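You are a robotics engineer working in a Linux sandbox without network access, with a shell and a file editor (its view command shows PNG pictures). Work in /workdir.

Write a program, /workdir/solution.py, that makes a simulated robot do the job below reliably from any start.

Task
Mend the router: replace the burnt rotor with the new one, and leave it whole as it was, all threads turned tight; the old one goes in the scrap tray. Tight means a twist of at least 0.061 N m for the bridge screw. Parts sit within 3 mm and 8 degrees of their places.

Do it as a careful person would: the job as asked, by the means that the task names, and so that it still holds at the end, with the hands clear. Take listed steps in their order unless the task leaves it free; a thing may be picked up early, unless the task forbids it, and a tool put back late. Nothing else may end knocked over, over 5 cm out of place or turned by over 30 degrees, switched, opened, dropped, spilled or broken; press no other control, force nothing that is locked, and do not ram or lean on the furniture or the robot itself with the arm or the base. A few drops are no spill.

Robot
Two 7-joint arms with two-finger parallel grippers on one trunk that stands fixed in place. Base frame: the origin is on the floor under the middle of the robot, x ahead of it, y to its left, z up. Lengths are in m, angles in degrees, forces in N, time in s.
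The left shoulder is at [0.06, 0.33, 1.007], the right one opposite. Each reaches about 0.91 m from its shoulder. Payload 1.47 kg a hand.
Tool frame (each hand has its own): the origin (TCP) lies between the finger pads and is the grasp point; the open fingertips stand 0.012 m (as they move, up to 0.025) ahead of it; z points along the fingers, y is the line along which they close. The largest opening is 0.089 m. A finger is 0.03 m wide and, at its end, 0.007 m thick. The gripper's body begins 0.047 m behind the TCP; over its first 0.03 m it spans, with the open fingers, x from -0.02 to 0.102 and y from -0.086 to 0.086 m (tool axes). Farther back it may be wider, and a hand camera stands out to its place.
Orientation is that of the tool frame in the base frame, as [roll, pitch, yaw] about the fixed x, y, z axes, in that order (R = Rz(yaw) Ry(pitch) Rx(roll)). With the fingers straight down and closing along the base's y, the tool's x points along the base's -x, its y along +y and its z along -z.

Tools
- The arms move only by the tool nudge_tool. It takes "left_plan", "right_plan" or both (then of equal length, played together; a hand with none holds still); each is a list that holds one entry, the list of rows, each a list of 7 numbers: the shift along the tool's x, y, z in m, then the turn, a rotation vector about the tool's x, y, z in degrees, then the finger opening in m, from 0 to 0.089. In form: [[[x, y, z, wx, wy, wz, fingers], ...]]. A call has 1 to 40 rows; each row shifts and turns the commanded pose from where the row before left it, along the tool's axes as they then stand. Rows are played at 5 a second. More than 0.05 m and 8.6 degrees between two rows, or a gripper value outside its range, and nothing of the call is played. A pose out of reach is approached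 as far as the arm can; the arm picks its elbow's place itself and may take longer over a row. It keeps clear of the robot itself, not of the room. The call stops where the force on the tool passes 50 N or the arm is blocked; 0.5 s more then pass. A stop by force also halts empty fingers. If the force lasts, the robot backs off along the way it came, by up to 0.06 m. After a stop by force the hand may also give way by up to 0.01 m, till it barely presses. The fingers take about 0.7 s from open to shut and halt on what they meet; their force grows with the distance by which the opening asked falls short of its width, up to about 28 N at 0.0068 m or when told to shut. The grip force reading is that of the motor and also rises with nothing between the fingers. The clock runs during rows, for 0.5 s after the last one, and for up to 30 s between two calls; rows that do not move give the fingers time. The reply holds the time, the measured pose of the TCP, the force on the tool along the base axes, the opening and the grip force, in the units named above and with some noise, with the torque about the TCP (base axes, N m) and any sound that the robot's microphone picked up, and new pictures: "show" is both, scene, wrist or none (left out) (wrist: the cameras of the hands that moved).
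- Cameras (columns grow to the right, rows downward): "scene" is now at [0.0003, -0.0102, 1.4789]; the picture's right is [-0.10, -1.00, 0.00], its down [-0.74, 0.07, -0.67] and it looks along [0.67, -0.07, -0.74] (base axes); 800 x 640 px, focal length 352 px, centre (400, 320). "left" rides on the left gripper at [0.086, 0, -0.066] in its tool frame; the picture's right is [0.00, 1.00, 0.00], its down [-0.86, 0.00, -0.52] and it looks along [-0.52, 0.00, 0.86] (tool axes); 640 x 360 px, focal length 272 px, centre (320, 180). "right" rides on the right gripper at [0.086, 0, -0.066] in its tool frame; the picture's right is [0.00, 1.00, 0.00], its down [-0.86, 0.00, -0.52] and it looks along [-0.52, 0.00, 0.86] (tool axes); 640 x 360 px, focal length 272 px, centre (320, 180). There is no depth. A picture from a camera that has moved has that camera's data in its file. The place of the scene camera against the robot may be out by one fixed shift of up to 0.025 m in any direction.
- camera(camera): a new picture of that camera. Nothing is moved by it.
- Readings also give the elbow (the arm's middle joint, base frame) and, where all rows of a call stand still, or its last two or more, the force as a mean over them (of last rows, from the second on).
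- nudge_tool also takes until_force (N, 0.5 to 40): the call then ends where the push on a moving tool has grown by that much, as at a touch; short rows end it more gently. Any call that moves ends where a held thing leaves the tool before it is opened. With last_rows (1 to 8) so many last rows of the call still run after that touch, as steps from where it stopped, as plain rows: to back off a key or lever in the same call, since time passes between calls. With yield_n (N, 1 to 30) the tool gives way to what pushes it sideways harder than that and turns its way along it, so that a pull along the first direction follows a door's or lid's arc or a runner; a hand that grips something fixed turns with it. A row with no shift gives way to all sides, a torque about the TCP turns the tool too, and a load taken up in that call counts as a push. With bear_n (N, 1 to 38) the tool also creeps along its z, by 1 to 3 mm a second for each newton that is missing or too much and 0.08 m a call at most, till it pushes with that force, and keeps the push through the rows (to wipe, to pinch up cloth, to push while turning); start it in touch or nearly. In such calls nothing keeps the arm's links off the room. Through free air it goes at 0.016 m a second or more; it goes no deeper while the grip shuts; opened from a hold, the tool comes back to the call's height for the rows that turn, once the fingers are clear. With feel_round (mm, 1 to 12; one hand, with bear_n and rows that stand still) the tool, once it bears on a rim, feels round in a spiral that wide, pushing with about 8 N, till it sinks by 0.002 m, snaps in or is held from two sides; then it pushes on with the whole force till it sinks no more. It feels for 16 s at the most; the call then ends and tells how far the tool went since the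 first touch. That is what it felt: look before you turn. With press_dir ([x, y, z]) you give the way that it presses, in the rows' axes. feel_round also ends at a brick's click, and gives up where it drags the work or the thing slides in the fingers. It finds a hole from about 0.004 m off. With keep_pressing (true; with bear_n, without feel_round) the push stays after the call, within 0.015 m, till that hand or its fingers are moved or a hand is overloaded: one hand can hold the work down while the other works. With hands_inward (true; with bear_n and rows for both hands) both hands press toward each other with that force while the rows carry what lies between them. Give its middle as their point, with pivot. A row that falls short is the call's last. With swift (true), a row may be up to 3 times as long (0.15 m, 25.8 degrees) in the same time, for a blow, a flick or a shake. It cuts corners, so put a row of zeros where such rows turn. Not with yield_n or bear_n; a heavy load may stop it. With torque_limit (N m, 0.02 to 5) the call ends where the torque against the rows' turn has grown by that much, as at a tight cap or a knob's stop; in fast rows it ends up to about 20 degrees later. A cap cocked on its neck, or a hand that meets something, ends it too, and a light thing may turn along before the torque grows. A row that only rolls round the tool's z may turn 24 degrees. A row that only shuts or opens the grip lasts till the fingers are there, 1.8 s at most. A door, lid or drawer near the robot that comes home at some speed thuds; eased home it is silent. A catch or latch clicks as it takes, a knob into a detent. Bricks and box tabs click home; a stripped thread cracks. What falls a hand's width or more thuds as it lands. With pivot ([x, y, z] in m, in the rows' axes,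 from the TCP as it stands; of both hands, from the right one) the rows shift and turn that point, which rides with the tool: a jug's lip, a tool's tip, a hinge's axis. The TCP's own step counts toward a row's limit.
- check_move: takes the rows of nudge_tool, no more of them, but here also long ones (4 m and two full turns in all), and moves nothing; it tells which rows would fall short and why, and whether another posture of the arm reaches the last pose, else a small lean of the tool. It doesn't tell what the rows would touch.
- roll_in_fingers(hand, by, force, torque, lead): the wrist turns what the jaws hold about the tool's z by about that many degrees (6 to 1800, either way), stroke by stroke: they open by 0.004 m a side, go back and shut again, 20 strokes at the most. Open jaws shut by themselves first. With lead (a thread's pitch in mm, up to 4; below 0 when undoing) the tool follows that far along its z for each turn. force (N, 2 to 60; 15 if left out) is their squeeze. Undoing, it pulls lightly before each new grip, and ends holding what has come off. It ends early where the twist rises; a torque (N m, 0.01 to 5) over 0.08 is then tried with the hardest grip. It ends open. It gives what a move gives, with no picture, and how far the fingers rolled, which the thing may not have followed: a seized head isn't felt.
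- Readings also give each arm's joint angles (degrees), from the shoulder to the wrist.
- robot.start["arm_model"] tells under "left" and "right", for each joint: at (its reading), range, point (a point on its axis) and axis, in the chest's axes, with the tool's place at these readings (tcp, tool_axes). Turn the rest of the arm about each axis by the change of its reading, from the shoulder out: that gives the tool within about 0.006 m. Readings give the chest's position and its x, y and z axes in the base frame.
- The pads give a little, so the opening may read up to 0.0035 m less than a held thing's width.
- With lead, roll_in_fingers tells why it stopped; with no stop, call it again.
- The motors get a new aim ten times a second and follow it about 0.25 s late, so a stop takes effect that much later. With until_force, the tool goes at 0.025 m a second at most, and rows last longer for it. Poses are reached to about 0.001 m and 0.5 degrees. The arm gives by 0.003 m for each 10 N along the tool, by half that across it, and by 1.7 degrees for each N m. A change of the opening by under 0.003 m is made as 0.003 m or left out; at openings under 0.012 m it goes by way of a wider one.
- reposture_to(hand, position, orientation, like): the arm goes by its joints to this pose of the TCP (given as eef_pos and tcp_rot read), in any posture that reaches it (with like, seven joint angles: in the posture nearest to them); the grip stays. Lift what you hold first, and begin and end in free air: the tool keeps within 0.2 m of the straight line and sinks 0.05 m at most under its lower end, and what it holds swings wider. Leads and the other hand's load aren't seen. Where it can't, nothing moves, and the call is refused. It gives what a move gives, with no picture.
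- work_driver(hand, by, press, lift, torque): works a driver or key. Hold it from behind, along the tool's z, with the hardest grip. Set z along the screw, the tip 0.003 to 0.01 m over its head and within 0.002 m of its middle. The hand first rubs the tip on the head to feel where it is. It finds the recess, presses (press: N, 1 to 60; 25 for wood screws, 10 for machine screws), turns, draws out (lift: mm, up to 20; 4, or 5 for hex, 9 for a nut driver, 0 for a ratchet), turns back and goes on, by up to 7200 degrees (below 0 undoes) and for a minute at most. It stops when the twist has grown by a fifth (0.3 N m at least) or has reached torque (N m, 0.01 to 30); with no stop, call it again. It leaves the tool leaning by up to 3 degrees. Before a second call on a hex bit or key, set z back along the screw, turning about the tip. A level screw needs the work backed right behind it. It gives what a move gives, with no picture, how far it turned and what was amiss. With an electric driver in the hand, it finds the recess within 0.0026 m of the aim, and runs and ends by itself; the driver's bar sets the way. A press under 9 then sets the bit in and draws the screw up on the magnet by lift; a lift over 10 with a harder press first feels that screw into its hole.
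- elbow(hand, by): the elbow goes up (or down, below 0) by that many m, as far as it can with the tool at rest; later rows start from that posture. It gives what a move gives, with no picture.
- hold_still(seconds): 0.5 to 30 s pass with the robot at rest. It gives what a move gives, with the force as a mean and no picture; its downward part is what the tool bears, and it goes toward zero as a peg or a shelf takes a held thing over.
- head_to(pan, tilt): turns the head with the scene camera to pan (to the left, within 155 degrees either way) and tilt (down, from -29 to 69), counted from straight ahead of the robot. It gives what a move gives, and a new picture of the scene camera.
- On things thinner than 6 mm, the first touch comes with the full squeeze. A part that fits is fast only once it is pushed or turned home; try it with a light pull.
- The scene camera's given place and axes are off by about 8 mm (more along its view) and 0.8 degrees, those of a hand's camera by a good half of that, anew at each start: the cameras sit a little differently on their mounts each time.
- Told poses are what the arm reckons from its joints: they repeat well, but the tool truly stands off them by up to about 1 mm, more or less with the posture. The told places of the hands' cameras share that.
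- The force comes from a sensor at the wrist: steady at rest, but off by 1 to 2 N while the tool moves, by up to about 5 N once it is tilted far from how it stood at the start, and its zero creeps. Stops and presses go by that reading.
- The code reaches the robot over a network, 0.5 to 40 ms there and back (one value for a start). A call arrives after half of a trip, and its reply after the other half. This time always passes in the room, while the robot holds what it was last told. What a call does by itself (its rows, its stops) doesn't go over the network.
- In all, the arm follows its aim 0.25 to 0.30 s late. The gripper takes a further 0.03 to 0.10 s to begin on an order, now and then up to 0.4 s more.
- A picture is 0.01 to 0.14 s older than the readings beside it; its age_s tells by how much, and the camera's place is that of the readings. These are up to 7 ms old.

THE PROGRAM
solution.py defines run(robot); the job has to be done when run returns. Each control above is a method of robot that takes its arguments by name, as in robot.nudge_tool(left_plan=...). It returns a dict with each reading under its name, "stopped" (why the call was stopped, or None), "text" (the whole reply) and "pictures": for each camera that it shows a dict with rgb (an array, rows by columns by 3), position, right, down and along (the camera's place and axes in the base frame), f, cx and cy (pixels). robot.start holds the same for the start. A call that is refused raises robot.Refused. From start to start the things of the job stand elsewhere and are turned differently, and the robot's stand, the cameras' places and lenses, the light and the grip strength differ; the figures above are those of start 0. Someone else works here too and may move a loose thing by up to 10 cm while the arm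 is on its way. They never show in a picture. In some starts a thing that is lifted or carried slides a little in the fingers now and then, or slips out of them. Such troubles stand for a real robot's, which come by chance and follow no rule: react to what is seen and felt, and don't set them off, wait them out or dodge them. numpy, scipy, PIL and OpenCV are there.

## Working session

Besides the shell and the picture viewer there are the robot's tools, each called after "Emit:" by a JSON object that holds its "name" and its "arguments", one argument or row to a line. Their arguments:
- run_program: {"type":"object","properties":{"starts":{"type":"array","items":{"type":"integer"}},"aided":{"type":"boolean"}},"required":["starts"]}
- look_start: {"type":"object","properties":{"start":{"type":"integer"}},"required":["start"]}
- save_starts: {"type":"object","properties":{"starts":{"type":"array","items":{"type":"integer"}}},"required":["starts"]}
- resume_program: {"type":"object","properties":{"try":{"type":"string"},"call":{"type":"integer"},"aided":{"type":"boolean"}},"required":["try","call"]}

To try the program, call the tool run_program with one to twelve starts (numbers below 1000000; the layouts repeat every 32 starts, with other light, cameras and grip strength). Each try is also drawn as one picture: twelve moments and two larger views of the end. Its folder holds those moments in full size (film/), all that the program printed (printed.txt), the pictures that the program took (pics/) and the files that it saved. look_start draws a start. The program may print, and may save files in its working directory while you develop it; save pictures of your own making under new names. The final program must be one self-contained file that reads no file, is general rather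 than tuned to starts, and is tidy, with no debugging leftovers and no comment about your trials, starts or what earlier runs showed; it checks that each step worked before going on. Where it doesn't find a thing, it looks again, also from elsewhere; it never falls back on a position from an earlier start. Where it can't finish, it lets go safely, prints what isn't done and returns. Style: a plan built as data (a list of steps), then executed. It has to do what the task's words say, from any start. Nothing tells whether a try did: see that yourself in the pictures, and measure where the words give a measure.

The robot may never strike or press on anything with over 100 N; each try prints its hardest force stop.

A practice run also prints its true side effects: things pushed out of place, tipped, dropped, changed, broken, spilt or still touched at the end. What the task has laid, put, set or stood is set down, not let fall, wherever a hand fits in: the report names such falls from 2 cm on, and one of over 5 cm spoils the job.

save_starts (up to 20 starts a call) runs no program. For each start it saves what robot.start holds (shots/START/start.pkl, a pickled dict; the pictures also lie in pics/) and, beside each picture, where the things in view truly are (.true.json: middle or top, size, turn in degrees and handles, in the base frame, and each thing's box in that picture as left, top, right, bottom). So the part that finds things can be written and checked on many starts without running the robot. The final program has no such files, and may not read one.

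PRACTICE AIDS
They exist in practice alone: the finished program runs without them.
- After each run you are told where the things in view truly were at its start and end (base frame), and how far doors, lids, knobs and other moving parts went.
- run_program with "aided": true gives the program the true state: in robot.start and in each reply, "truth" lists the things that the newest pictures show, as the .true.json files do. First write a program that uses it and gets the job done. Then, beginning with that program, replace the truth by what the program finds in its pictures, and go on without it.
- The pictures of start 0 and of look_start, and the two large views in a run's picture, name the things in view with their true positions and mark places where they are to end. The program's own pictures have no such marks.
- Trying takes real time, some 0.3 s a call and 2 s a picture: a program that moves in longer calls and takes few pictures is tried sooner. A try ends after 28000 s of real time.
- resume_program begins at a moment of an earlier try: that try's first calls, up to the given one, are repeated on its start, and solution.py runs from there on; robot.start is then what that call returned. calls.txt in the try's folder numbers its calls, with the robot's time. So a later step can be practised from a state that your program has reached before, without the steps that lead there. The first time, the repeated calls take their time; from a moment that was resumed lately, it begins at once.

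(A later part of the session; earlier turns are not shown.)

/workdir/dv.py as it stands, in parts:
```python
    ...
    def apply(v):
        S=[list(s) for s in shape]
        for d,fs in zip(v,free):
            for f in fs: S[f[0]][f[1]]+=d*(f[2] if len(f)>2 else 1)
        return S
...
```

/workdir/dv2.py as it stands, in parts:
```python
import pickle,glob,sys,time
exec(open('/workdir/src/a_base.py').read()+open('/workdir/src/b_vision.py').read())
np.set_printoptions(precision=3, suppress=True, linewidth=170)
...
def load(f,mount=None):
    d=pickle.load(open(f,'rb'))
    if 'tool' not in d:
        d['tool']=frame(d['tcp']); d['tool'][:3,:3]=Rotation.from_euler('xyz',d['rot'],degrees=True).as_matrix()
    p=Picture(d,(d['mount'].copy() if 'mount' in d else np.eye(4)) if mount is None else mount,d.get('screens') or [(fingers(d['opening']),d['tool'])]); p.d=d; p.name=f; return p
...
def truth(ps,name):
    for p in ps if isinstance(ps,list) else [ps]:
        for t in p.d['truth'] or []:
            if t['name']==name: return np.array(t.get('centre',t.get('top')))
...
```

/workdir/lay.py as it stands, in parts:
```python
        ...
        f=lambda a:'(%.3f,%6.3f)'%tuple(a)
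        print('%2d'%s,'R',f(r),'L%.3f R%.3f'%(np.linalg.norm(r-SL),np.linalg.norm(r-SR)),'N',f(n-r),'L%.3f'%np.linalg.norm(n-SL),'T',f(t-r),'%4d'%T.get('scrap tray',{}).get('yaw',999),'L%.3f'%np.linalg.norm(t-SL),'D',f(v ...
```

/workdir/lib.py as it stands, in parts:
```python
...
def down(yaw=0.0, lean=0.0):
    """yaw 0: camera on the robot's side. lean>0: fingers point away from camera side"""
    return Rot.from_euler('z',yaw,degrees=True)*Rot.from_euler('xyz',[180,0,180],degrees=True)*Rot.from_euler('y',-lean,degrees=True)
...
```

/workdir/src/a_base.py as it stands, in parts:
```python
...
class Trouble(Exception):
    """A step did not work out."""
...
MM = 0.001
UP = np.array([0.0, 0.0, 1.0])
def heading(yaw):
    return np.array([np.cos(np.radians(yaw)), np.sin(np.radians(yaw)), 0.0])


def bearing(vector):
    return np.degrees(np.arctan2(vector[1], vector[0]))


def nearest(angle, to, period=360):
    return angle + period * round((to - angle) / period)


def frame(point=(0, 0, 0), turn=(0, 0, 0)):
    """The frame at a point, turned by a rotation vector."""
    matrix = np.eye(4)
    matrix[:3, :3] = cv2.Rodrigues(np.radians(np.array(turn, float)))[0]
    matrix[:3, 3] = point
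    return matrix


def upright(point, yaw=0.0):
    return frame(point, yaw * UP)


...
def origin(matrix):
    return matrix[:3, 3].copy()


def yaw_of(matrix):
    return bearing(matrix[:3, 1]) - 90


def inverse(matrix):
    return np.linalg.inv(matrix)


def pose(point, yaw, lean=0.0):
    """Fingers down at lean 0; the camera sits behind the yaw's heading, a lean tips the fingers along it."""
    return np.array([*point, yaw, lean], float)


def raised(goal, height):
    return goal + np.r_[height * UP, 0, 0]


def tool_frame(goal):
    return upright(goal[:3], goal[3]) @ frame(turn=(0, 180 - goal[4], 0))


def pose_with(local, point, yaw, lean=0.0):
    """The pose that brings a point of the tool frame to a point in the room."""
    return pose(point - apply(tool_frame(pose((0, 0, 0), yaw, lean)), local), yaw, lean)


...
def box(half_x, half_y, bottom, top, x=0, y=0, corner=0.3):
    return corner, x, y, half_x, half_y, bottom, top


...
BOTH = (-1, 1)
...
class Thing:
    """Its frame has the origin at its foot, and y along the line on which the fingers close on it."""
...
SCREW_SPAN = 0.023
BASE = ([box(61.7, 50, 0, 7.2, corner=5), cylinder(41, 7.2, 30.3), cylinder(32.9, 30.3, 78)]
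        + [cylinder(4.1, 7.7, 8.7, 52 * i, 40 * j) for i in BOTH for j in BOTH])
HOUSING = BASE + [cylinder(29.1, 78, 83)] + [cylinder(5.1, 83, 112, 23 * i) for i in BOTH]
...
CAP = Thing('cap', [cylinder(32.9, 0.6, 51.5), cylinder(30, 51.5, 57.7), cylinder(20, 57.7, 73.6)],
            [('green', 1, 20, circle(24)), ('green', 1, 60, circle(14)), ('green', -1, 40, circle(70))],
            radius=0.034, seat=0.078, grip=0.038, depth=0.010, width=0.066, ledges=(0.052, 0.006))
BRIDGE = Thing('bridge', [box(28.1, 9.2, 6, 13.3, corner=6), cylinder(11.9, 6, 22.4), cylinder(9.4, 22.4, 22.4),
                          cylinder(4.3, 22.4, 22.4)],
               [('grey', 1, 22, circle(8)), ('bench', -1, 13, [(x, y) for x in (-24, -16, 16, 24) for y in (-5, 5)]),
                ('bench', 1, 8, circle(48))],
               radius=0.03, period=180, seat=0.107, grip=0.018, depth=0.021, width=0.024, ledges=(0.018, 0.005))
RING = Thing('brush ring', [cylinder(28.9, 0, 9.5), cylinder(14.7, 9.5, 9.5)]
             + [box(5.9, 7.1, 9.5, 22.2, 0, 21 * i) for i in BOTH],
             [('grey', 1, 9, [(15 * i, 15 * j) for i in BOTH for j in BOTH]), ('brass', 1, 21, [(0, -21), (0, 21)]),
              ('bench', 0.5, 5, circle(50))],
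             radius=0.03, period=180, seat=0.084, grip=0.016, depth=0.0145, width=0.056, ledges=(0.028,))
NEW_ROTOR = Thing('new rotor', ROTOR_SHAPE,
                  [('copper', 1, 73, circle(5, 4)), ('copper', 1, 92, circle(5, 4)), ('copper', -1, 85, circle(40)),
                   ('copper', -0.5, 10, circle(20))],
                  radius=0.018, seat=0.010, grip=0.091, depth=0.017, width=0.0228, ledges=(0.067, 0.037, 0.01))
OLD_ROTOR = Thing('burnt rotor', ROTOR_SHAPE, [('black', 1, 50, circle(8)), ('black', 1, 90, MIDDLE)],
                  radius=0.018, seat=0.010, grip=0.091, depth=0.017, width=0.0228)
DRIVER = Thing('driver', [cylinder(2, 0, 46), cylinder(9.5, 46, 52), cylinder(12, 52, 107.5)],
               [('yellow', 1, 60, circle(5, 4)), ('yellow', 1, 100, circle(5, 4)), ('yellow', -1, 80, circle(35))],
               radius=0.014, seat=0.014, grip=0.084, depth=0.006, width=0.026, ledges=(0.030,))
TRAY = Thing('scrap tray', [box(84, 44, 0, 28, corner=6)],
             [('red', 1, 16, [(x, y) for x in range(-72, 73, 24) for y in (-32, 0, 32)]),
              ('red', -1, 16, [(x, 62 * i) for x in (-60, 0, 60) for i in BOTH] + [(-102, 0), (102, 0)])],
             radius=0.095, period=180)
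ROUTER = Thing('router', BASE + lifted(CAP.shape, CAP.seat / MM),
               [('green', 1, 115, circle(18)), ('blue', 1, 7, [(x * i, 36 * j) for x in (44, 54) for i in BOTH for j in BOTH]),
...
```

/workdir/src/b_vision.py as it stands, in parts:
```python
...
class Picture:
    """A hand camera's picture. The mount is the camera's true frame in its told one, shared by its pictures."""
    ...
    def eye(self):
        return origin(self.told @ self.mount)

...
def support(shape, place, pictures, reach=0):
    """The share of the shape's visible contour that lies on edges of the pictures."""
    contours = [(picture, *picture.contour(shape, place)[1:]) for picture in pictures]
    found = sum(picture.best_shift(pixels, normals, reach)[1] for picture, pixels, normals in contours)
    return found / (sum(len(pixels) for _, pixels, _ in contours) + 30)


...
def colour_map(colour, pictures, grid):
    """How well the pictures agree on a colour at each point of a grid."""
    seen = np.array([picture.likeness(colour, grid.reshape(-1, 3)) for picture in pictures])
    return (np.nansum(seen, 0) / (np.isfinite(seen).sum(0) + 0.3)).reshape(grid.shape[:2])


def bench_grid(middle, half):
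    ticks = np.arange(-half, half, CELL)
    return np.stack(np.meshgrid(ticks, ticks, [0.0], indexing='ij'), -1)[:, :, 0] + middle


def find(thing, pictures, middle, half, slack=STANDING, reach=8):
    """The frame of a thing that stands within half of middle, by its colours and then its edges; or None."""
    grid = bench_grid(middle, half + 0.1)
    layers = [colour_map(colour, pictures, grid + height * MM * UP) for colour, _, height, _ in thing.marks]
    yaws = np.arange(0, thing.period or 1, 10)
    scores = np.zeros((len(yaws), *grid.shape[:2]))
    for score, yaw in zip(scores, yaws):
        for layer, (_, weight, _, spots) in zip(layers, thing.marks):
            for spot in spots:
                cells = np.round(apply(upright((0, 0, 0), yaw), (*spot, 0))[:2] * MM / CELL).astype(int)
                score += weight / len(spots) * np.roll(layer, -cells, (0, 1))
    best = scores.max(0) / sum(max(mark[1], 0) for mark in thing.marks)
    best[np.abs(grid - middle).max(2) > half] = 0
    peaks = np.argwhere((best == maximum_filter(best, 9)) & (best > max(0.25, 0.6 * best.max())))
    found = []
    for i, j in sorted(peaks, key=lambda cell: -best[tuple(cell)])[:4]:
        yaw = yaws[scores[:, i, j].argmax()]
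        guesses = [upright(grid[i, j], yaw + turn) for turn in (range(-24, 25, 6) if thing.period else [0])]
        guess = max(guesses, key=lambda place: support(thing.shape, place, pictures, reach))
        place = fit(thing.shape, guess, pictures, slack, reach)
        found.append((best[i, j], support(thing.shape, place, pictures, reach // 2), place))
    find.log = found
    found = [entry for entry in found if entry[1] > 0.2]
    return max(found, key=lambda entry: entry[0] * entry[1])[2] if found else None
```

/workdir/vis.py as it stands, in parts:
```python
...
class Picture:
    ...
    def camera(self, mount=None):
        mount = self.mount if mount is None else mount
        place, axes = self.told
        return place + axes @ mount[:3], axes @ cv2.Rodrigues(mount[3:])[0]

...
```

View /workdir/runs/017_start8/film.png

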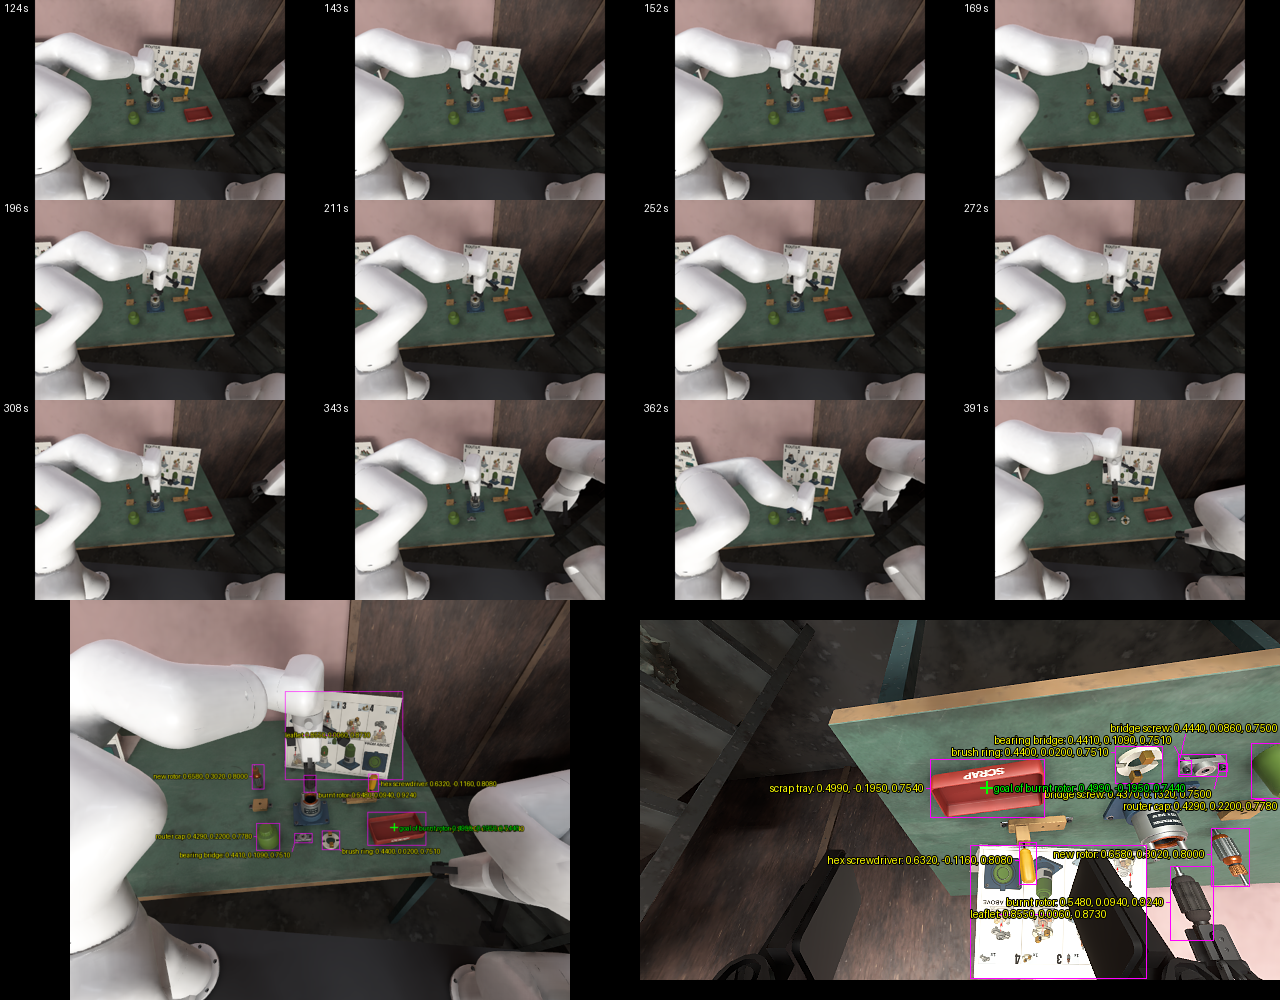

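```bash
cd /workdir && cat > src/c_hand.py <<'E'
# ---------------------------------------------------------------- moving

WIDE, SHUT = 0.089, 0.0
TCP = np.zeros(3)


def finger_shape(opening):
    return [box(17, 14, -60, 27, 0, i * (opening / MM / 2 + 13)) for i in BOTH]


def hand_balls(opening):
    """Balls (x, y, z, radius; mm, tool frame) that cover the fingers, the gripper, its camera and the wrist."""
    half = opening / MM / 2
    return np.array([(x, i * (half + out), z, 9) for i in BOTH for x in (-7, 7) for z, out in ((17, 2), (0, 4))]
                    + [(0, i * (half + 14), -24, 18) for i in BOTH] + [(0, y, -56, 22) for y in range(-64, 65, 32)]
                    + [(x, 0, -68, 25) for x in (45, 80)] + [(0, 0, z, 55) for z in range(-260, -120, 40)])


def distance(shape, points):
    """How far the points are from a shape, in its frame."""
    gaps = []
    for corner, x, y, half_x, half_y, bottom, top in shape:
        beyond = np.maximum(np.abs(points[:, :2] - (x, y)) - (half_x - corner, half_y - corner), 0)
        aside = np.maximum(np.linalg.norm(beyond, axis=1) - corner, 0)
        gaps.append(np.hypot(aside, points[:, 2] - np.clip(points[:, 2], bottom, top)))
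    return np.min(gaps, 0)


class Hand:
    """One arm. Rows count from the pose last commanded, so it keeps that pose: as goal and as the frame aim."""

    def __init__(self, robot, side):
        self.robot, self.side, self.reply = robot, side, robot.start
        sign = 1 if side == 'left' else -1
        self.shoulder = np.array([0.06, 0.33 * sign, 1.007])
        self.rest = pose((0.3, 0.42 * sign - 0.04, 1.08), 0)
        self.mount = np.eye(4)
        self.opening = WIDE
        self.goal = pose(self.position, sign * (160 + self.read('joint angles')[6]))
        self.resync()

    def read(self, name):
        return np.array(self.reply[f'{self.side}_{name}'], float)

    @property
    def position(self):
        return self.read('eef_pos')

    @property
    def tool(self):
        return frame(self.position, Rotation.from_euler('xyz', self.read('tcp_rot'), True).as_rotvec(True))

    def resync(self):
        self.aim = self.tool
        yaw, fingers = nearest(yaw_of(self.aim), self.goal[3]), self.aim[:3, 2]
        self.goal = pose(self.position, yaw, np.degrees(np.arctan2(fingers @ heading(yaw), -fingers[2])))

    def spare_reach(self, goal):
        """How much farther the arm could stretch at this pose."""
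        tool = tool_frame(goal)
        x, y, z = apply(inverse(tool), self.shoulder)
        return 0.645 - np.hypot(np.hypot(x, y) - 0.076, z + 0.247)

    def row(self, goal, opening=None):
        self.goal = goal
        self.opening = self.opening if opening is None else opening
        step = inverse(self.aim) @ tool_frame(goal)
        shift, turn = origin(step).round(4), Rotation.from_matrix(step[:3, :3]).as_rotvec(True).round(2)
        self.aim = self.aim @ frame(shift, turn)
        return [*shift.tolist(), *turn.tolist(), float(self.opening)]

    def rows(self, goal, step=0.04, turn=8.0):
        way = goal - self.goal
        count = int(max(np.linalg.norm(way[:3]) / step, np.linalg.norm(way[3:]) / turn) - 1e-6) + 1
        return [self.row(between) for between in np.linspace(self.goal, goal, count + 1)[1:]]

    def play(self, rows, **options):
        """Plays the rows and tells whether a touch that was asked for ended them."""
        for first in range(0, len(rows), 40):
            self.reply = self.robot.nudge_tool(**{f'{self.side}_plan': [rows[first:first + 40]]}, **options)
            stop = self.reply['stopped']
            if stop and 'as much as was asked' in stop:
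                return True
            if stop:
                self.resync()
                raise (Dropped if 'left the tool' in stop else Trouble)(stop)
        return False

    def move(self, *goals, step=0.04, still=1):
        rows = [row for goal in goals for row in self.rows(goal, step)]
        self.play(rows + [self.row(self.goal) for _ in range(still)])
        if np.linalg.norm(self.position - self.goal[:3]) > 0.012:
            self.resync()
            raise Trouble(f'the {self.side} hand fell short of its goal')

    def settle(self, goal, point=TCP):
        """Goes to the goal and trims the aim till a point of the tool is over its place."""
        for _ in range(5):
            self.move(goal)
            miss = apply(self.tool, point) - apply(tool_frame(goal), point)
            if np.linalg.norm(miss[:2]) < 0.35 * MM:
                break
            self.aim[:3, 3] += np.clip(miss / 2, -MM, MM)

    def feel(self, rise, force, step=MM):
        """Goes straight up or down till the force has grown by so much, and tells whether it has."""
        touched = self.play(self.rows(raised(self.goal, rise), step), until_force=force)
        if touched:
            self.goal = raised(self.goal, self.position[2] - self.goal[2])
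            self.aim[2, 3] = self.goal[2]
        return touched

    def fingers(self, opening):
        """Opens or shuts the fingers and returns the opening that they reach."""
        self.play([self.row(self.goal, opening) for _ in range(4)])
        return self.read('opening')

    def look(self, screens=()):
        self.reply = self.robot.camera(camera=self.side)
        return Picture(self.reply['pictures'][self.side], self.mount,
                       [(finger_shape(self.read('opening')), self.tool), *screens])


E
python - <<'E'
import re
s=open('/workdir/src/b_vision.py').read()
s=s.replace("    find.log = found\n","")
open('/workdir/src/b_vision.py','w').write(s)
E
cat > dv3.py <<'E'
exec(open('/workdir/dv2.py').read())
E
python - <<'E'
exec(open('/workdir/dv2.py').read())
m=np.load('m8R.npy'); print(m)
ps=[load(f'runs/016_start8/{n}.pkl') for n in 'abc']+[load(f'runs/017_start8/{n}.pkl') for n in 'abcdefg']+[load(f'runs/018_start8/{n}.pkl') for n in 'ab']
for p in ps: print(p.name,p.d['tcp'],p.d['rot'],[(t['name'],t.get('centre'),t.get('size')) for t in p.d['truth'] if t['name'] in('brush ring','bearing bridge','bridge screw')])
E
sed -n 1,200p dv.py | grep -n "def shapefit" -A40
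```

```text
[-0.002  0.003  0.     0.     0.    -0.008]
runs/016_start8/a.pkl [0.549 0.094 0.91 ] [180.    0.1 -81.2] [('brush ring', [0.549, 0.094, 0.835], [0.057, 0.058, 0.022]), ('bearing bridge', [0.549, 0.094, 0.858], [0.057, 0.024, 0.022]), ('bridge screw', [0.545, 0.117, 0.859], [0.008, 0.008, 0.021]), ('bridge screw', [0.552, 0.071, 0.859], [0.008, 0.008, 0.021])]
runs/016_start8/b.pkl [0.548 0.094 0.885] [-179.9    0.1  -80.7] [('brush ring', [0.549, 0.094, 0.835], [0.057, 0.058, 0.022]), ('bearing bridge', [0.549, 0.094, 0.858], [0.057, 0.024, 0.022]), ('bridge screw', [0.545, 0.117, 0.859], [0.008, 0.008, 0.021]), ('bridge screw', [0.552, 0.071, 0.859], [0.008, 0.008, 0.021])]
runs/016_start8/c.pkl [0.548 0.094 0.923] [-179.9    0.1  -80.7] [('brush ring', [0.549, 0.094, 0.835], [0.057, 0.058, 0.022]), ('bearing bridge', [0.548, 0.094, 0.896], [0.057, 0.024, 0.022]), ('bridge screw', [0.545, 0.117, 0.892], [0.008, 0.008, 0.021]), ('bridge screw', [0.552, 0.071, 0.892], [0.008, 0.008, 0.021])]
runs/017_start8/a.pkl [0.44  0.11  0.819] [179.9   0.  -80.8] [('brush ring', [0.549, 0.094, 0.835], [0.057, 0.058, 0.022]), ('bearing bridge', [0.441, 0.109, 0.751], [0.057, 0.024, 0.022]), ('bridge screw', [0.437, 0.132, 0.75], [0.008, 0.008, 0.021]), ('bridge screw', [0.444, 0.086, 0.75], [0.008, 0.008, 0.021])]
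runs/017_start8/b.pkl [0.548 0.094 0.91 ] [180.    0.  -80.8] [('brush ring', [0.549, 0.094, 0.835], [0.057, 0.058, 0.022]), ('bearing bridge', [0.441, 0.109, 0.751], [0.057, 0.024, 0.022]), ('bridge screw', [0.437, 0.132, 0.75], [0.008, 0.008, 0.021]), ('bridge screw', [0.444, 0.086, 0.75], [0.008, 0.008, 0.021])]
runs/017_start8/c.pkl [0.549 0.094 0.854] [-179.9    0.   -81. ] [('brush ring', [0.549, 0.094, 0.835], [0.057, 0.058, 0.022]), ('bearing bridge', [0.441, 0.109, 0.751], [0.057, 0.024, 0.022]), ('bridge screw', [0.437, 0.132, 0.75], [0.008, 0.008, 0.021]), ('bridge screw', [0.444, 0.086, 0.75], [0.008, 0.008, 0.021])]
runs/017_start8/d.pkl [0.44  0.02  0.814] [-179.9    0.   -81. ] [('brush ring', [0.44, 0.02, 0.751], [0.057, 0.058, 0.022]), ('bearing bridge', [0.441, 0.109, 0.751], [0.057, 0.024, 0.022]), ('bridge screw', [0.437, 0.132, 0.75], [0.008, 0.008, 0.021]), ('bridge screw', [0.444, 0.086, 0.75], [0.008, 0.008, 0.021])]
runs/017_start8/e.pkl [0.549 0.094 0.91 ] [-179.9    0.   -81. ] [('brush ring', [0.44, 0.02, 0.751], [0.057, 0.058, 0.022]), ('bearing bridge', [0.441, 0.109, 0.751], [0.057, 0.024, 0.022]), ('bridge screw', [0.437, 0.132, 0.75], [0.008, 0.008, 0.021]), ('bridge screw', [0.444, 0.086, 0.75], [0.008, 0.008, 0.021])]
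runs/017_start8/f.pkl [0.549 0.094 0.86 ] [-180.    0.  -81.] [('brush ring', [0.44, 0.02, 0.751], [0.057, 0.058, 0.022]), ('bearing bridge', [0.441, 0.109, 0.751], [0.057, 0.024, 0.022]), ('bridge screw', [0.437, 0.132, 0.75], [0.008, 0.008, 0.021]), ('bridge screw', [0.444, 0.086, 0.75], [0.008, 0.008, 0.021])]
runs/017_start8/g.pkl [0.549 0.094 0.975] [-179.8    0.   -81. ] [('brush ring', [0.44, 0.02, 0.751], [0.057, 0.058, 0.022]), ('bearing bridge', [0.441, 0.109, 0.751], [0.057, 0.024, 0.022]), ('bridge screw', [0.437, 0.132, 0.75], [0.008, 0.008, 0.021]), ('bridge screw', [0.444, 0.086, 0.75], [0.008, 0.008, 0.021])]
runs/018_start8/a.pkl [0.549 0.095 0.91 ] [179.7  -0.2 -81.1] [('brush ring', [0.549, 0.094, 0.886], [0.057, 0.058, 0.022]), ('bearing bridge', [0.441, 0.109, 0.751], [0.057, 0.024, 0.022]), ('bridge screw', [0.437, 0.132, 0.75], [0.008, 0.008, 0.021]), ('bridge screw', [0.444, 0.086, 0.75], [0.008, 0.008, 0.021])]
runs/018_start8/b.pkl [0.548 0.094 0.92 ] [179.8  -0.1 -81.2] [('brush ring', [0.548, 0.094, 0.835], [0.057, 0.058, 0.022]), ('bearing bridge', [0.548, 0.093, 0.892], [0.057, 0.024, 0.022]), ('bridge screw', [0.546, 0.115, 0.889], [0.008, 0.008, 0.021]), ('bridge screw', [0.552, 0.07, 0.889], [0.008, 0.008, 0.021])]
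25:def shapefit(shape,free,data,mounts=True,place_free=(0,1),reaches=(6,4,3,2,2),verbose=True,zprior=None):
26-    """data: list of dict(pics, place, yaw); free: list of lists of (prim, field[,sign]) tied together"""
27-    shape=[list(s) for s in shape]
28-    def apply(v):
29-        S=[list(s) for s in shape]
30-        for d,fs in zip(v,free):
31-            for f in fs: S[f[0]][f[1]]+=d*(f[2] if len(f)>2 else 1)
32-        return S
33-    def move(S,pts,own):
34-        A=np.array([s[1:] for s in shape],float)[own]; B=np.array([s[1:] for s in S],float)[own]; 
35-        h=(pts[:,2]-A[:,4])/(A[:,5]-A[:,4]+1e-9); z=B[:,4]+h*(B[:,5]-B[:,4])
36-        k=B[:,2:4]/A[:,2:4]
37-        return np.c_[B[:,:2]+(pts[:,:2]-A[:,:2])*k,z]
38-    n=len(free)
39-    for reach in reaches:
40-        obs=[]
41-        for i,d in enumerate(data):
42-            for p in d['pics']:
43-                e=edges(p,shape,d['place'],Rz(d['yaw']),reach); obs.append((i,p,*e,edges.own))
44-        def unpack(v,i):
45-            w=v[n+10*i:n+10*i+10]; d=data[i]
46-            m=np.zeros(4); m[list(place_free)]=1
47-            return d['pics'][0].mount+w[:6]*1e-3*mounts, d['place']+w[6:9]*1e-3*m[:3], d['yaw']+w[9]*m[3]
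48-        def fun(v):
49-            S=apply(v[:n]); out=[]; U=[unpack(v,i) for i in range(len(data))]
50-            for i,p,pts,nr,px,w,own in obs:
51-                m,c,yaw=U[i]
52-                out.append(((p.project(c+Rz(yaw).apply(move(S,pts,own))*1e-3,m)-px)*nr).sum(1)*w)
53-            return np.concatenate(out+[v*0.02])
54-        v=np.zeros(n+10*len(data)); f0=fun(v); J=np.array([(fun(v+1e-3*e)-f0)/1e-3 for e in np.eye(len(v))]).T
55-        for it in range(8):
56-            r=f0+J@v; w=1/(1+(r/(reach/5))**2); v=-np.linalg.solve(J.T@(J*w[:,None]),J.T@(f0*w))
57-        for i,d in enumerate(data):
58-            m,d['place'],d['yaw']=unpack(v,i)
59-            for p in d['pics']: p.mount=m
60-        shape=apply(v[:n]); 
61-        if verbose: print('reach',reach,'med',np.median(np.abs(r[r!=0])))
62-    for s in shape: print(np.round(s,2))
63-    return [tuple(s) for s in shape]
64-def R_(*ks): return [(k,j) for k in ks for j in (0,3,4)]
65-def Z_(*ks): return [(k,j) for k in ks for j in (5,6)]
```

```bash
cd /workdir && python - <<'E'
s=open('src/a_base.py').read()
s=s.replace("""ROUTER = Thing('router', BASE""","""BODY = Thing('housing', HOUSING, [], radius=0.045)
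ROUTER = Thing('router', BASE""")
open('src/a_base.py','w').write(s)
E
cat > src/d_job.py <<'E'
# ---------------------------------------------------------------- the job

BENCH = 0.74
SURVEY = [pose((0.42, 0.22, 1.08), 9, 15), pose((0.42, -0.08, 1.08), 9, 15)]
FINGER = 0.025       # from the TCP to the tips of shut fingers
PLATE = 0.1203       # from the bench to the top of the bridge's plate
SCREW_GAP = 0.013


class Search:
    """Where a hole may lie, given where it was missed."""

    def __init__(self, spread, tolerance):
        ticks = np.arange(-20, 21) * 0.2 * MM
        self.spots = np.stack(np.meshgrid(ticks, ticks, [0.0], indexing='ij'), -1)[:, :, 0]
        self.odds = (1 + ((self.spots[..., :2] / spread) ** 2).sum(2) / 4) ** -3
        self.tolerance = tolerance

    def best(self):
        chance = cv2.GaussianBlur(self.odds, (0, 0), self.tolerance / (0.4 * MM))
        return self.spots.reshape(-1, 3)[chance.argmax()]

    def missed(self, spot):
        away = np.linalg.norm(self.spots[..., :2] - spot[:2], axis=2)
        self.odds *= 1 - 0.85 * np.exp(-(away / self.tolerance) ** 4)


class Job:
    def __init__(self, robot):
        self.left, self.right = Hand(robot, 'left'), Hand(robot, 'right')
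        self.places = {}      # the frame of each thing that stands somewhere
        self.screws = {}      # for each side, the point where its screw enters the bridge
        self.overview = []
        self.held = None      # the frame of the carried thing in the tool's

    # ------------------------------------------------------------ the lie of the land

    @property
    def router(self):
        return self.places[BODY]

    def seat(self, thing):
        return self.router @ frame(thing.seat * UP)

    def set_router(self, place, parts):
        self.places[BODY] = place
        self.places.update({part: self.seat(part) for part in parts})

    def scenery(self, *without):
        return [(thing.shape, place) for thing, place in self.places.items() if thing not in without]

    def room(self, goal, opening, *without):
        """The gap between a hand at this pose and the things around."""
        balls = hand_balls(opening)
        middles = apply(tool_frame(goal), balls[:, :3] * MM)
        return MM * min((distance(shape, apply(inverse(place), middles) / MM) - balls[:, 3]).min()
                        for shape, place in self.scenery(*without))

    def travel(self, hand, goal, hang=0.03):
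        """Takes the hand over everything to a pose high above the goal."""
        clear = hang + max((origin(place)[2] + thing.height for thing, place in self.places.items()), default=0)
        ends = []
        for end in (hand.goal, goal):
            heights = np.linspace(0.04, 0.012, 8) + clear - end[2]
            ends.append(raised(end, next((z for z in heights if hand.spare_reach(raised(end, z)) > 0), heights[-1])))
        hand.move(*ends[int(hand.goal[2] > ends[0][2]):], still=2)

    def survey(self):
        hand = self.left
        self.right.move(self.right.rest)
        for view in SURVEY:
            hand.move(view, still=2)
            self.overview.append(hand.look())
        place = find(ROUTER, self.overview, (0.62, 0.05, BENCH), 0.25)
        if place is None:
            raise Trouble('the router is not to be seen')
        yaw = nearest(yaw_of(place), 90, 180)
        for turn, lean, back, height in ((-90, 25, 0.08, 0.21), (0, 0, 0, 0.22), (90, 0, 0, 0.22), (180, 20, 0.07, 0.21)):
            hand.move(pose(origin(place) + height * UP - back * heading(yaw + turn), yaw + turn, lean), still=2)
            self.overview.append(hand.look())
        place = fit(ROUTER.shape, upright(origin(place), yaw), self.overview, (10, 10, 5, 0, 0, 5), 20,
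                    mount_slack=(4, 4, 4, 0.5, 0.5, 0.5))
        self.set_router(place, (OLD_ROTOR, RING, BRIDGE, CAP))
        for picture in self.overview:
            picture.screens.append((ROUTER.shape, place))
        for thing, height in ((NEW_ROTOR, 0), (TRAY, 0), (DRIVER, DRIVER.seat)):
            found = find(thing, self.overview, origin(place) + height * UP, 0.36)
            if found is None:
                raise Trouble(f'the {thing.name} is not to be seen')
            self.places[thing] = found

    def free_spot(self, thing):
        """A frame on bare bench, in easy reach and away from the other things."""
        grid = bench_grid(origin(self.router), 0.3)
        bare = colour_map('bench', self.overview, grid) > 0.35
        space = cv2.distanceTransform(np.pad(bare, 1).astype(np.uint8), cv2.DIST_L2, 5)[1:-1, 1:-1] * CELL
        spots = grid[space > thing.radius + 0.025]
        wish = apply(self.router, (0.1, 0.13, 0))
        for shape, place in self.scenery(thing):
            spots = spots[distance(shape, apply(inverse(place), spots + 0.01 * UP) / MM) * MM > thing.radius + 0.045]
        for spot in spots[np.linalg.norm(spots - wish, axis=1).argsort()][::5]:
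            goal = pose(spot + (thing.grip + thing.depth) * UP, yaw_of(self.router))
            if self.left.spare_reach(raised(goal, 0.2)) > 0.01 and self.room(goal, WIDE, thing) > 0.03:
                return upright(spot, goal[3])
        raise Trouble(f'there is no free spot for the {thing.name}')

    # ------------------------------------------------------------ carrying

    @staticmethod
    def grip_pose(thing, place, yaw, lean=0):
        return pose_with(thing.depth * UP, origin(place) + thing.grip * UP, yaw, lean)

    def carry_pose(self, point, yaw):
        """The pose that stands the carried thing upright on a point."""
        across, _, along = self.held[:3, 2]
        return pose_with(origin(self.held), point, yaw, np.degrees(np.arctan2(-across, -along)))

    def grasp(self, hand, thing, yaw, lean=0):
        """Comes down round the thing and shuts the fingers on it."""
        place = self.places[thing]
        goal = self.grip_pose(thing, place, yaw, lean)
        hand.move(raised(goal, 0.04))
        hand.settle(raised(goal, 0.03), thing.depth * UP)
        if hand.feel(-0.03, 3, 3 * MM):
            raise Trouble(f'the fingers met something on their way round the {thing.name}')
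        hand.settle(goal, thing.depth * UP)
        if abs(hand.fingers(SHUT) - thing.width) > 0.003:
            raise Trouble(f'the fingers did not get the {thing.name}')
        self.held = inverse(hand.tool) @ upright(origin(place), yaw_of(hand.tool))
        self.held[1, 3] = 0
        del self.places[thing]

    def look_in_hand(self, hand, thing):
        picture = hand.look(self.scenery())
        place = fit(thing.shape, hand.tool @ self.held, [picture], (3, 0, 3, 0, 4, 0), pivot=thing.grip)
        self.held = inverse(hand.tool) @ place

    def take_out(self, thing):
        hand, yaw = self.left, yaw_of(self.router)
        hand.opening = min(thing.width + 0.018, WIDE)
        self.travel(hand, self.grip_pose(thing, self.seat(thing), yaw))
        self.grasp(hand, thing, yaw)
        if hand.feel(0.012, 30 if thing is CAP else 6, 2 * MM):
            raise Trouble(f'the {thing.name} does not come off')
        hand.move(raised(hand.goal, max(thing.ledges) - 0.004), step=0.006)
        self.travel(hand, hand.goal, thing.grip + thing.depth)
        self.look_in_hand(hand, thing)

    def set_down(self, thing):
        hand, spot = self.left, self.free_spot(thing)
        self.travel(hand, self.carry_pose(origin(spot), yaw_of(spot)), thing.grip + thing.depth)
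        self.look_in_hand(hand, thing)
        hand.move(self.carry_pose(origin(spot) + 0.012 * UP, yaw_of(spot)))
        if not hand.feel(-0.022, 2.5):
            raise Trouble(f'the {thing.name} did not meet the bench')
        self.places[thing] = upright(origin(hand.tool @ self.held), yaw_of(hand.tool))
        hand.fingers(min(thing.width + 0.018, WIDE))
        hand.move(raised(hand.goal, 0.05), step=0.02, still=2)
        hand.look(self.scenery(thing))

    def scrap(self):
        hand, tray = self.left, self.places[TRAY]
        self.left.opening = SHUT

        def laying(way, lean):
            point = origin(tray) + 0.0255 * UP - 0.031 * heading(way)
            return pose_with(apply(self.held, OLD_ROTOR.grip * UP), point, nearest(way + 180, 160), lean)

        def merit(askew, end, lean):
            goal = laying(yaw_of(tray) + end + askew, lean)
            return (min(self.room(goal, 0.04, TRAY), 0.03) + 2 * min(hand.spare_reach(raised(goal, 0.1)), 0.01)
                    + 2 * min(hand.spare_reach(goal), 0.01) - abs(askew) * 2e-4 - lean * 5e-4)

        askew, end, lean = max(product(range(-24, 25, 8), (0, 180), (-56, -50, -44)), key=lambda way: merit(*way))
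        goal = laying(yaw_of(tray) + end + askew, lean)
        self.travel(hand, goal, 0.108)
        hand.look()
        hand.move(raised(goal, 0.06))
        hand.feel(-0.06, 10, 2 * MM)
        hand.fingers(0.04)
        hand.move(raised(hand.goal, 0.1), step=0.02, still=2)
        hand.look()

    def pick_up(self, thing):
        hand = self.left
        hand.opening = min(thing.width + 0.022, WIDE)
        for _ in range(4):
            last = self.places[thing]
            yaw, lean = self.approach(thing)
            self.travel(hand, self.grip_pose(thing, last, yaw, lean))
            for half in (0.13, 0.02):
                place = find(thing, [hand.look(self.scenery(thing))], origin(last) * (1, 1, 0) + origin(self.router) * UP, half)
                if place is None:
                    raise Trouble(f'the {thing.name} is not to be seen')
                self.places[thing] = upright(origin(place), nearest(yaw_of(place), yaw_of(last), 180) if thing.period else yaw_of(last))
                if np.linalg.norm(origin(place) - origin(last)) > 0.01:
                    break
                hand.move(raised(self.grip_pose(thing, place, yaw, lean), 0.05), still=2)
            else:
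                self.grasp(hand, thing, *self.approach(thing))
                hand.move(raised(hand.goal, 0.02), step=0.005)
                return
        raise Trouble(f'the {thing.name} does not stay where it is')

    def approach(self, thing):
        """The yaw and lean at which to take a thing from the bench."""
        place, hand = self.places[thing], self.left
        if thing is not NEW_ROTOR:
            return nearest(yaw_of(place), 160), 0

        def merit(yaw, lean):
            goal = self.grip_pose(thing, place, yaw, lean)
            return (min(self.room(goal, 0.045, thing), 0.03) + 3 * min(hand.spare_reach(raised(goal, 0.135)), 0.005)
                    - lean * 5e-4 - abs(yaw - yaw_of(self.router)) * 1e-5)

        return max(product(range(9, 300, 15), (0, 12, 24, 36)), key=lambda way: merit(*way))

    def put_in(self, thing):
        hand, search = self.left, Search((0.8 * MM, 0.4 * MM), 0.6 * MM)
        seat, height = self.seat(thing), max(thing.ledges)
        yaw = yaw_of(self.router)
        if hand.spare_reach(self.carry_pose(origin(seat) + (height + 0.04) * UP, yaw)) < 0:
            yaw += 180
        self.travel(hand, self.carry_pose(origin(seat), yaw), thing.grip + thing.depth)
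        self.look_in_hand(hand, thing)
        hand.move(self.carry_pose(origin(seat) + (height + 0.006) * UP, yaw), step=0.02)
        for _ in range(25):
            hand.settle(self.carry_pose(apply(seat, search.best() + (height + 0.003) * UP), yaw), origin(self.held))
            hand.feel(-height - 0.007, 2.5)
            offset = origin(inverse(seat) @ hand.tool @ self.held)
            height = offset[2]
            if height < (0.004 if thing is CAP else 0.0015):
                break
            search.missed(offset)
            hand.move(raised(hand.goal, 0.003))
        else:
            raise Trouble(f'the {thing.name} does not go in')
        self.places[thing] = seat
        hand.fingers(min(thing.width + 0.018, WIDE))
        hand.move(raised(hand.goal, 0.05), step=0.02, still=2)
        hand.look()

    # ------------------------------------------------------------ the screws

    def screw_pose(self, side, turn=0, rise=0.5 * MM):
        """The fingers stand off to the outside, clear of the bridge's boss."""
        return pose_with((0.01 * side, 0, FINGER), self.screws[side] + rise * UP, yaw_of(self.router) + turn)

    def reach_screw(self, side):
        hand = self.left
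        hand.opening = 0.016
        if np.linalg.norm(hand.position - self.screw_pose(side)[:3]) > 0.1:
            self.travel(hand, self.screw_pose(side))
        hand.move(raised(hand.goal, max(self.screw_pose(side, 0, 0.018)[2] - hand.goal[2], 0)), self.screw_pose(side, 0, 0.018))

    def feel_screw(self, side):
        """Finds the plate with the fingertips, and the screw by where the shut fingers pull the hand."""
        hand = self.left
        self.screws[side] = apply(self.router, (side * SCREW_SPAN, 0, PLATE))
        self.reach_screw(side)
        hand.opening = SCREW_GAP
        hand.settle(self.screw_pose(side, 0, 0.008), FINGER * UP)
        if not hand.feel(-0.014, 2, 0.5 * MM) or abs(hand.position[2] - self.screw_pose(side, 0, 0)[2]) > 0.003:
            raise Trouble('the fingertips did not meet the bridge beside its screw')
        self.screws[side][2] = hand.position[2] - FINGER
        normals, offsets = [], []
        for turn in (-30, 30, -30, 30):
            hand.move(self.screw_pose(side, turn))
            if not 0.006 < hand.fingers(SHUT) < 0.0095:
                raise Trouble('the fingers did not get the screw')
            normals.append(hand.tool[:2, 1])
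            offsets.append(normals[-1] @ apply(hand.tool, (0.01 * side, 0, FINGER))[:2])
            hand.fingers(SCREW_GAP)
        self.screws[side][:2] = np.linalg.lstsq(normals, offsets, rcond=None)[0]
        if len(self.screws) == 2:
            middle = (self.screws[1] + self.screws[-1]) / 2 - PLATE * UP
            yaw = (bearing(self.screws[1] - self.screws[-1]) + yaw_of(self.router)) / 2
            self.set_router(upright(middle, yaw), (OLD_ROTOR, RING, BRIDGE))

    def twirl(self, side, strokes, way):
        """Turns a screw between the fingertips, a sixth of a turn a stroke; going in, they press it down."""
        hand, rise = self.left, (0.5 if way > 0 else 1.3) * MM
        hand.move(self.screw_pose(side, -30 * way, rise))
        rows = []
        for _ in range(strokes):
            rows += [hand.row(hand.goal, SHUT)]
            rows += [hand.row(self.screw_pose(side, turn * way)) for turn in (-10, 10, 30, 30)]
            rows += [hand.row(hand.goal, SCREW_GAP)]
            rows += [hand.row(self.screw_pose(side, turn * way, rise)) for turn in (10, -10, -30, -30)]
        hand.play(rows, swift=True)

    def thread_holds(self):
        hand, start = self.left, self.left.goal
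        if hand.fingers(SHUT) < 0.006:
            raise Trouble('the screw is not between the fingers')
        holds = hand.feel(0.004, 3)
        hand.move(start, step=MM)
        hand.fingers(SCREW_GAP)
        return holds

    def undo_screw(self, side):
        for strokes in (40, 8, 8):
            self.twirl(side, strokes, 1)
            if not self.thread_holds():
                return
        raise Trouble('the screw does not come out')

    def run_screw_in(self, side):
        hand = self.left
        self.reach_screw(side)
        hand.feel(-0.016, 2)
        hand.fingers(SHUT)
        hand.fingers(SCREW_GAP)
        for _ in range(4):
            self.twirl(side, 8, -1)
            if self.thread_holds():
                return self.twirl(side, 36, -1)
        raise Trouble('the screw does not catch in its thread')

    def press_cap(self):
        hand = self.left
        top = origin(self.seat(CAP)) + CAP.height * UP
        goal = pose(top + FINGER * UP, hand.goal[3])
        hand.move(raised(goal, 0.02))
        hand.fingers(SHUT)
        hand.feel(-0.035, 28)
        hand.move(raised(goal, 0.04))
        hand.fingers(WIDE)
        hand.look()

    def withdraw(self):
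        self.travel(self.left, self.left.rest)
        self.left.move(self.left.rest)


PLAN = [
    ('find the router and the things round it', Job.survey),
    ('pull the cap off', Job.take_out, CAP),
    ('set the cap down', Job.set_down, CAP),
    ('find the first screw', Job.feel_screw, 1),
    ('undo the first screw', Job.undo_screw, 1),
    ('find the second screw', Job.feel_screw, -1),
    ('undo the second screw', Job.undo_screw, -1),
    ('lift the bridge off', Job.take_out, BRIDGE),
    ('set the bridge down', Job.set_down, BRIDGE),
    ('lift the brush ring off', Job.take_out, RING),
    ('set the brush ring down', Job.set_down, RING),
    ('draw the burnt rotor out', Job.take_out, OLD_ROTOR),
    ('lay the burnt rotor in the tray', Job.scrap),
    ('pick up the new rotor', Job.pick_up, NEW_ROTOR),
    ('put the new rotor in', Job.put_in, NEW_ROTOR),
    ('pick up the brush ring', Job.pick_up, RING),
    ('put the brush ring on', Job.put_in, RING),
    ('pick up the bridge', Job.pick_up, BRIDGE),
    ('put the bridge on', Job.put_in, BRIDGE),
    ('run the first screw in', Job.run_screw_in, 1),
    ('run the second screw in', Job.run_screw_in, -1),
    ('pick up the cap', Job.pick_up, CAP),
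    ('put the cap on', Job.put_in, CAP),
    ('press the cap home', Job.press_cap),
    ('take the hands away', Job.withdraw),
]


def run(robot):
    job = Job(robot)
    for number, (name, step, *arguments) in enumerate(PLAN):
        try:
            step(job, *arguments)
        except (Trouble, robot.Refused) as trouble:
            print(f'Could not {name}: {trouble}.')
            return
E
sed -i 's/radius=0.018, seat=0.010, grip=0.091, depth=0.017, width=0.0228)$/radius=0.018, seat=0.010, grip=0.091, depth=0.017, width=0.0228, ledges=(0.067,))/' src/a_base.py
cat > harness.py <<'E'


# ======================================================================= development harness
import pickle as _pk, base64 as _b64, traceback as _tb, time as _time
np.set_printoptions(precision=4, suppress=True, linewidth=200)
class _D: calls=0; pics=0; step=0; truth={}; t=0; log=None; job=None
def _log(*a):
    print(*a, file=_D.log); _D.log.flush()
def _six(F): return '[%s | %s]' % (' '.join('%.2f'%v for v in F[:3,3]*1e3), ' '.join('%.2f'%v for v in Rotation.from_matrix(F[:3,:3]).as_rotvec(degrees=True)))
def _truth(reply):
    seen={}
    for t in reply.get('truth') or []:
        if 'centre' not in t: continue
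        seen.setdefault(t['name'],[]).append((*t['centre'],t['yaw'],t['tilt']))
    for n,v in seen.items():
        if _D.truth.get(n)!=v and n!='leaflet': _log('        T',n,v)
        _D.truth[n]=v
class _Robot:
    def __init__(s, robot): s._r=robot; s.start=robot.start; s.Refused=robot.Refused
    def __getattr__(s, name):
        f=getattr(s._r,name)
        def call(**kw):
            r=f(**kw); _D.calls+=1; _D.t=r.get('time_s',_D.t)
            side='left' if 'left_plan' in kw or kw.get('camera')=='left' or kw.get('hand')=='left' else 'right'
            if name=='nudge_tool':
                h=getattr(_D.job,side); g=lambda k:np.array(r[f'{side}_{k}']); rows=kw[side+'_plan'][0]
                who=[f.name for f in _tb.extract_stack()[:-1] if f.name not in('run','play','call','_dev_run','<module>','wrapped')][-2:]
                tool=frame(g('eef_pos'), Rotation.from_euler('xyz', g('tcp_rot'), True).as_rotvec(True))
                _log('%4d %6.1f %-24s %s n%-2d'%(_D.calls,_D.t,'.'.join(who),side[0],len(rows)),g('eef_pos'),'y%.0f l%.0f'%tuple(h.goal[3:]),'e',np.round((g('eef_pos')-h.goal[:3])*1e3,1),
                     'F',g('force'),'T',g('torque'),'g',g('opening'),r.get('heard',''),(r['stopped'] or '')[14:70])
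            _truth(r); return r
        return call
_look=Hand.look
def _dev_look(self,*a,**k):
    p=_look(self,*a,**k); _D.pics+=1; name='p%02d_%03d.pkl'%(_D.step,_D.pics); p.name=name
    _pk.dump(dict(self.reply['pictures'][self.side],tool=self.tool,mount=self.mount.copy(),screens=p.screens,truth=self.reply.get('truth'),opening=self.read('opening'),held=getattr(_D.job,'held',None)),open(name,'wb'))
    _log('     picture',name); return p
Hand.look=_dev_look
_find=find
def find(thing,pictures,*a,**k):
    t0=_time.process_time(); r=_find(thing,pictures,*a,**k)
    _log('     find',thing.name,None if r is None else (_six(r),'support %.2f'%support(thing.shape,r,pictures,2)),'%.1fs'%(_time.process_time()-t0)); return r
_lih=Job.look_in_hand
def _dev_lih(self,hand,thing,*a,**k):
    before=self.held.copy(); r=_lih(self,hand,thing,*a,**k)
    _log('     HELD',thing.name,'was',_six(before@frame(thing.grip*UP)),'change',_six(inverse(before@frame(thing.grip*UP))@self.held@frame(thing.grip*UP)),'' if r is None else r); return r
Job.look_in_hand=_dev_lih
_missed=Search.missed
def _dev_missed(self,spot): _log('     MISSED',np.round(spot*1e3,2)); print('  miss',np.round(spot*1e3,1)); _missed(self,spot)
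Search.missed=_dev_missed
_THINGS={t.name:t for t in globals().values() if isinstance(t,Thing)}
class _P(_pk.Pickler):
    def persistent_id(s,o):
        if isinstance(o,Thing): return 'T'+o.name
        if isinstance(o,_Robot): return 'R'
        if isinstance(o,dict) and 'left_eef_pos' in o: return 'S'
def _save(job,name):
    def flat(o): return {k:v for k,v in o.__dict__.items()}
    st={k:v for k,v in job.__dict__.items() if k not in('left','right','overview')}
    st['_hands']={s:flat(getattr(job,s)) for s in('left','right')}
    st['_over']=[(cv2.imencode('.jpg',p.rgb,[1,92])[1].tobytes(),p.told,p.focal,p.middle,p.screens) for p in job.overview]
    st['_calls']=_D.calls
    _P(open(name,'wb')).dump(st)
def _restore(job,robot,blob):
    import io
    class U(_pk.Unpickler):
        def persistent_load(s,i): return robot if i=='R' else robot.start if i=='S' else _THINGS[i[1:]]
    st=U(io.BytesIO(_b64.b64decode(blob))).load()
    for s,d in st.pop('_hands').items(): getattr(job,s).__dict__.update(d)
    job.overview[:]=[Picture(dict(rgb=cv2.imdecode(np.frombuffer(b,np.uint8),1),position=T[:3,3],right=T[:3,0],down=T[:3,1],along=T[:3,2],f=f,cx=m[0]+.5,cy=m[1]+.5),job.left.mount,sc) for b,T,f,m,sc in st.pop('_over')]
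    _D.calls=st.pop('_calls'); job.__dict__.update(st)
def _wrap(number,name,step):
    def wrapped(job,*a):
        _D.step=number
        if not hasattr(_D,'done%d'%number): _save(job,'s%02d.pk'%number); setattr(_D,'done%d'%number,1)
        _log('=== %d %s (call %d, t %.0f)'%(number,name,_D.calls,_D.t))
        try: return step(job,*a)
        except Exception as e:
            _log('!!!',_tb.format_exc()); print('!!! step',number,name,'t',_D.t,repr(e)[:150]); raise
    return wrapped
_run=run
_init=Job.__init__
def _dev_init(self,robot):
    _D.job=self; _init(self,robot)
    if _RESUME: _restore(self,robot,_RESUME)
Job.__init__=_dev_init
def run(robot):
    _D.log=open('log.txt','w'); _truth(robot.start)
    PLAN[:]=[(name,_wrap(i,name,step),*a) for i,(name,step,*a) in enumerate(PLAN)][_FIRST:_LAST]
    _run(_Robot(robot))
    print('end: t',_D.t,'calls',_D.calls,'pictures',_D.pics)
E
cat > build.py <<'E'
"""build.py final | build.py [last=N] [resume=RUN:STEP] [extra=file]"""
import sys,glob,base64,re
src=''.join(open(f).read() for f in sorted(glob.glob('/workdir/src/*.py')))
o=dict(a.split('=') for a in sys.argv[1:] if '=' in a)
if 'final' not in sys.argv:
    first,blob=0,None
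    if 'resume' in o:
        run,step=o['resume'].split(':'); first=int(o.get('first',step)); d=glob.glob(f'/workdir/runs/{run}*')[0]
        blob=base64.b64encode(open(f'{d}/s{int(step):02d}.pk','rb').read())
        print(d,[l for l in open(d+'/log.txt') if l.startswith(f'=== {step} ')][0])
    if 'extra' in o: src+='\n\n'+open(o['extra']).read()
    src+=open('/workdir/harness.py').read()+f'_FIRST,_LAST,_RESUME={first},{o.get("last")},{blob!r}\n'
open('/workdir/solution.py','w').write(src)
compile(src,'solution.py','exec')
E
python build.py && python -c "
exec(open('/workdir/solution.py').read())" && wc solution.py
```

```text
  971  5243 46622 solution.py
```

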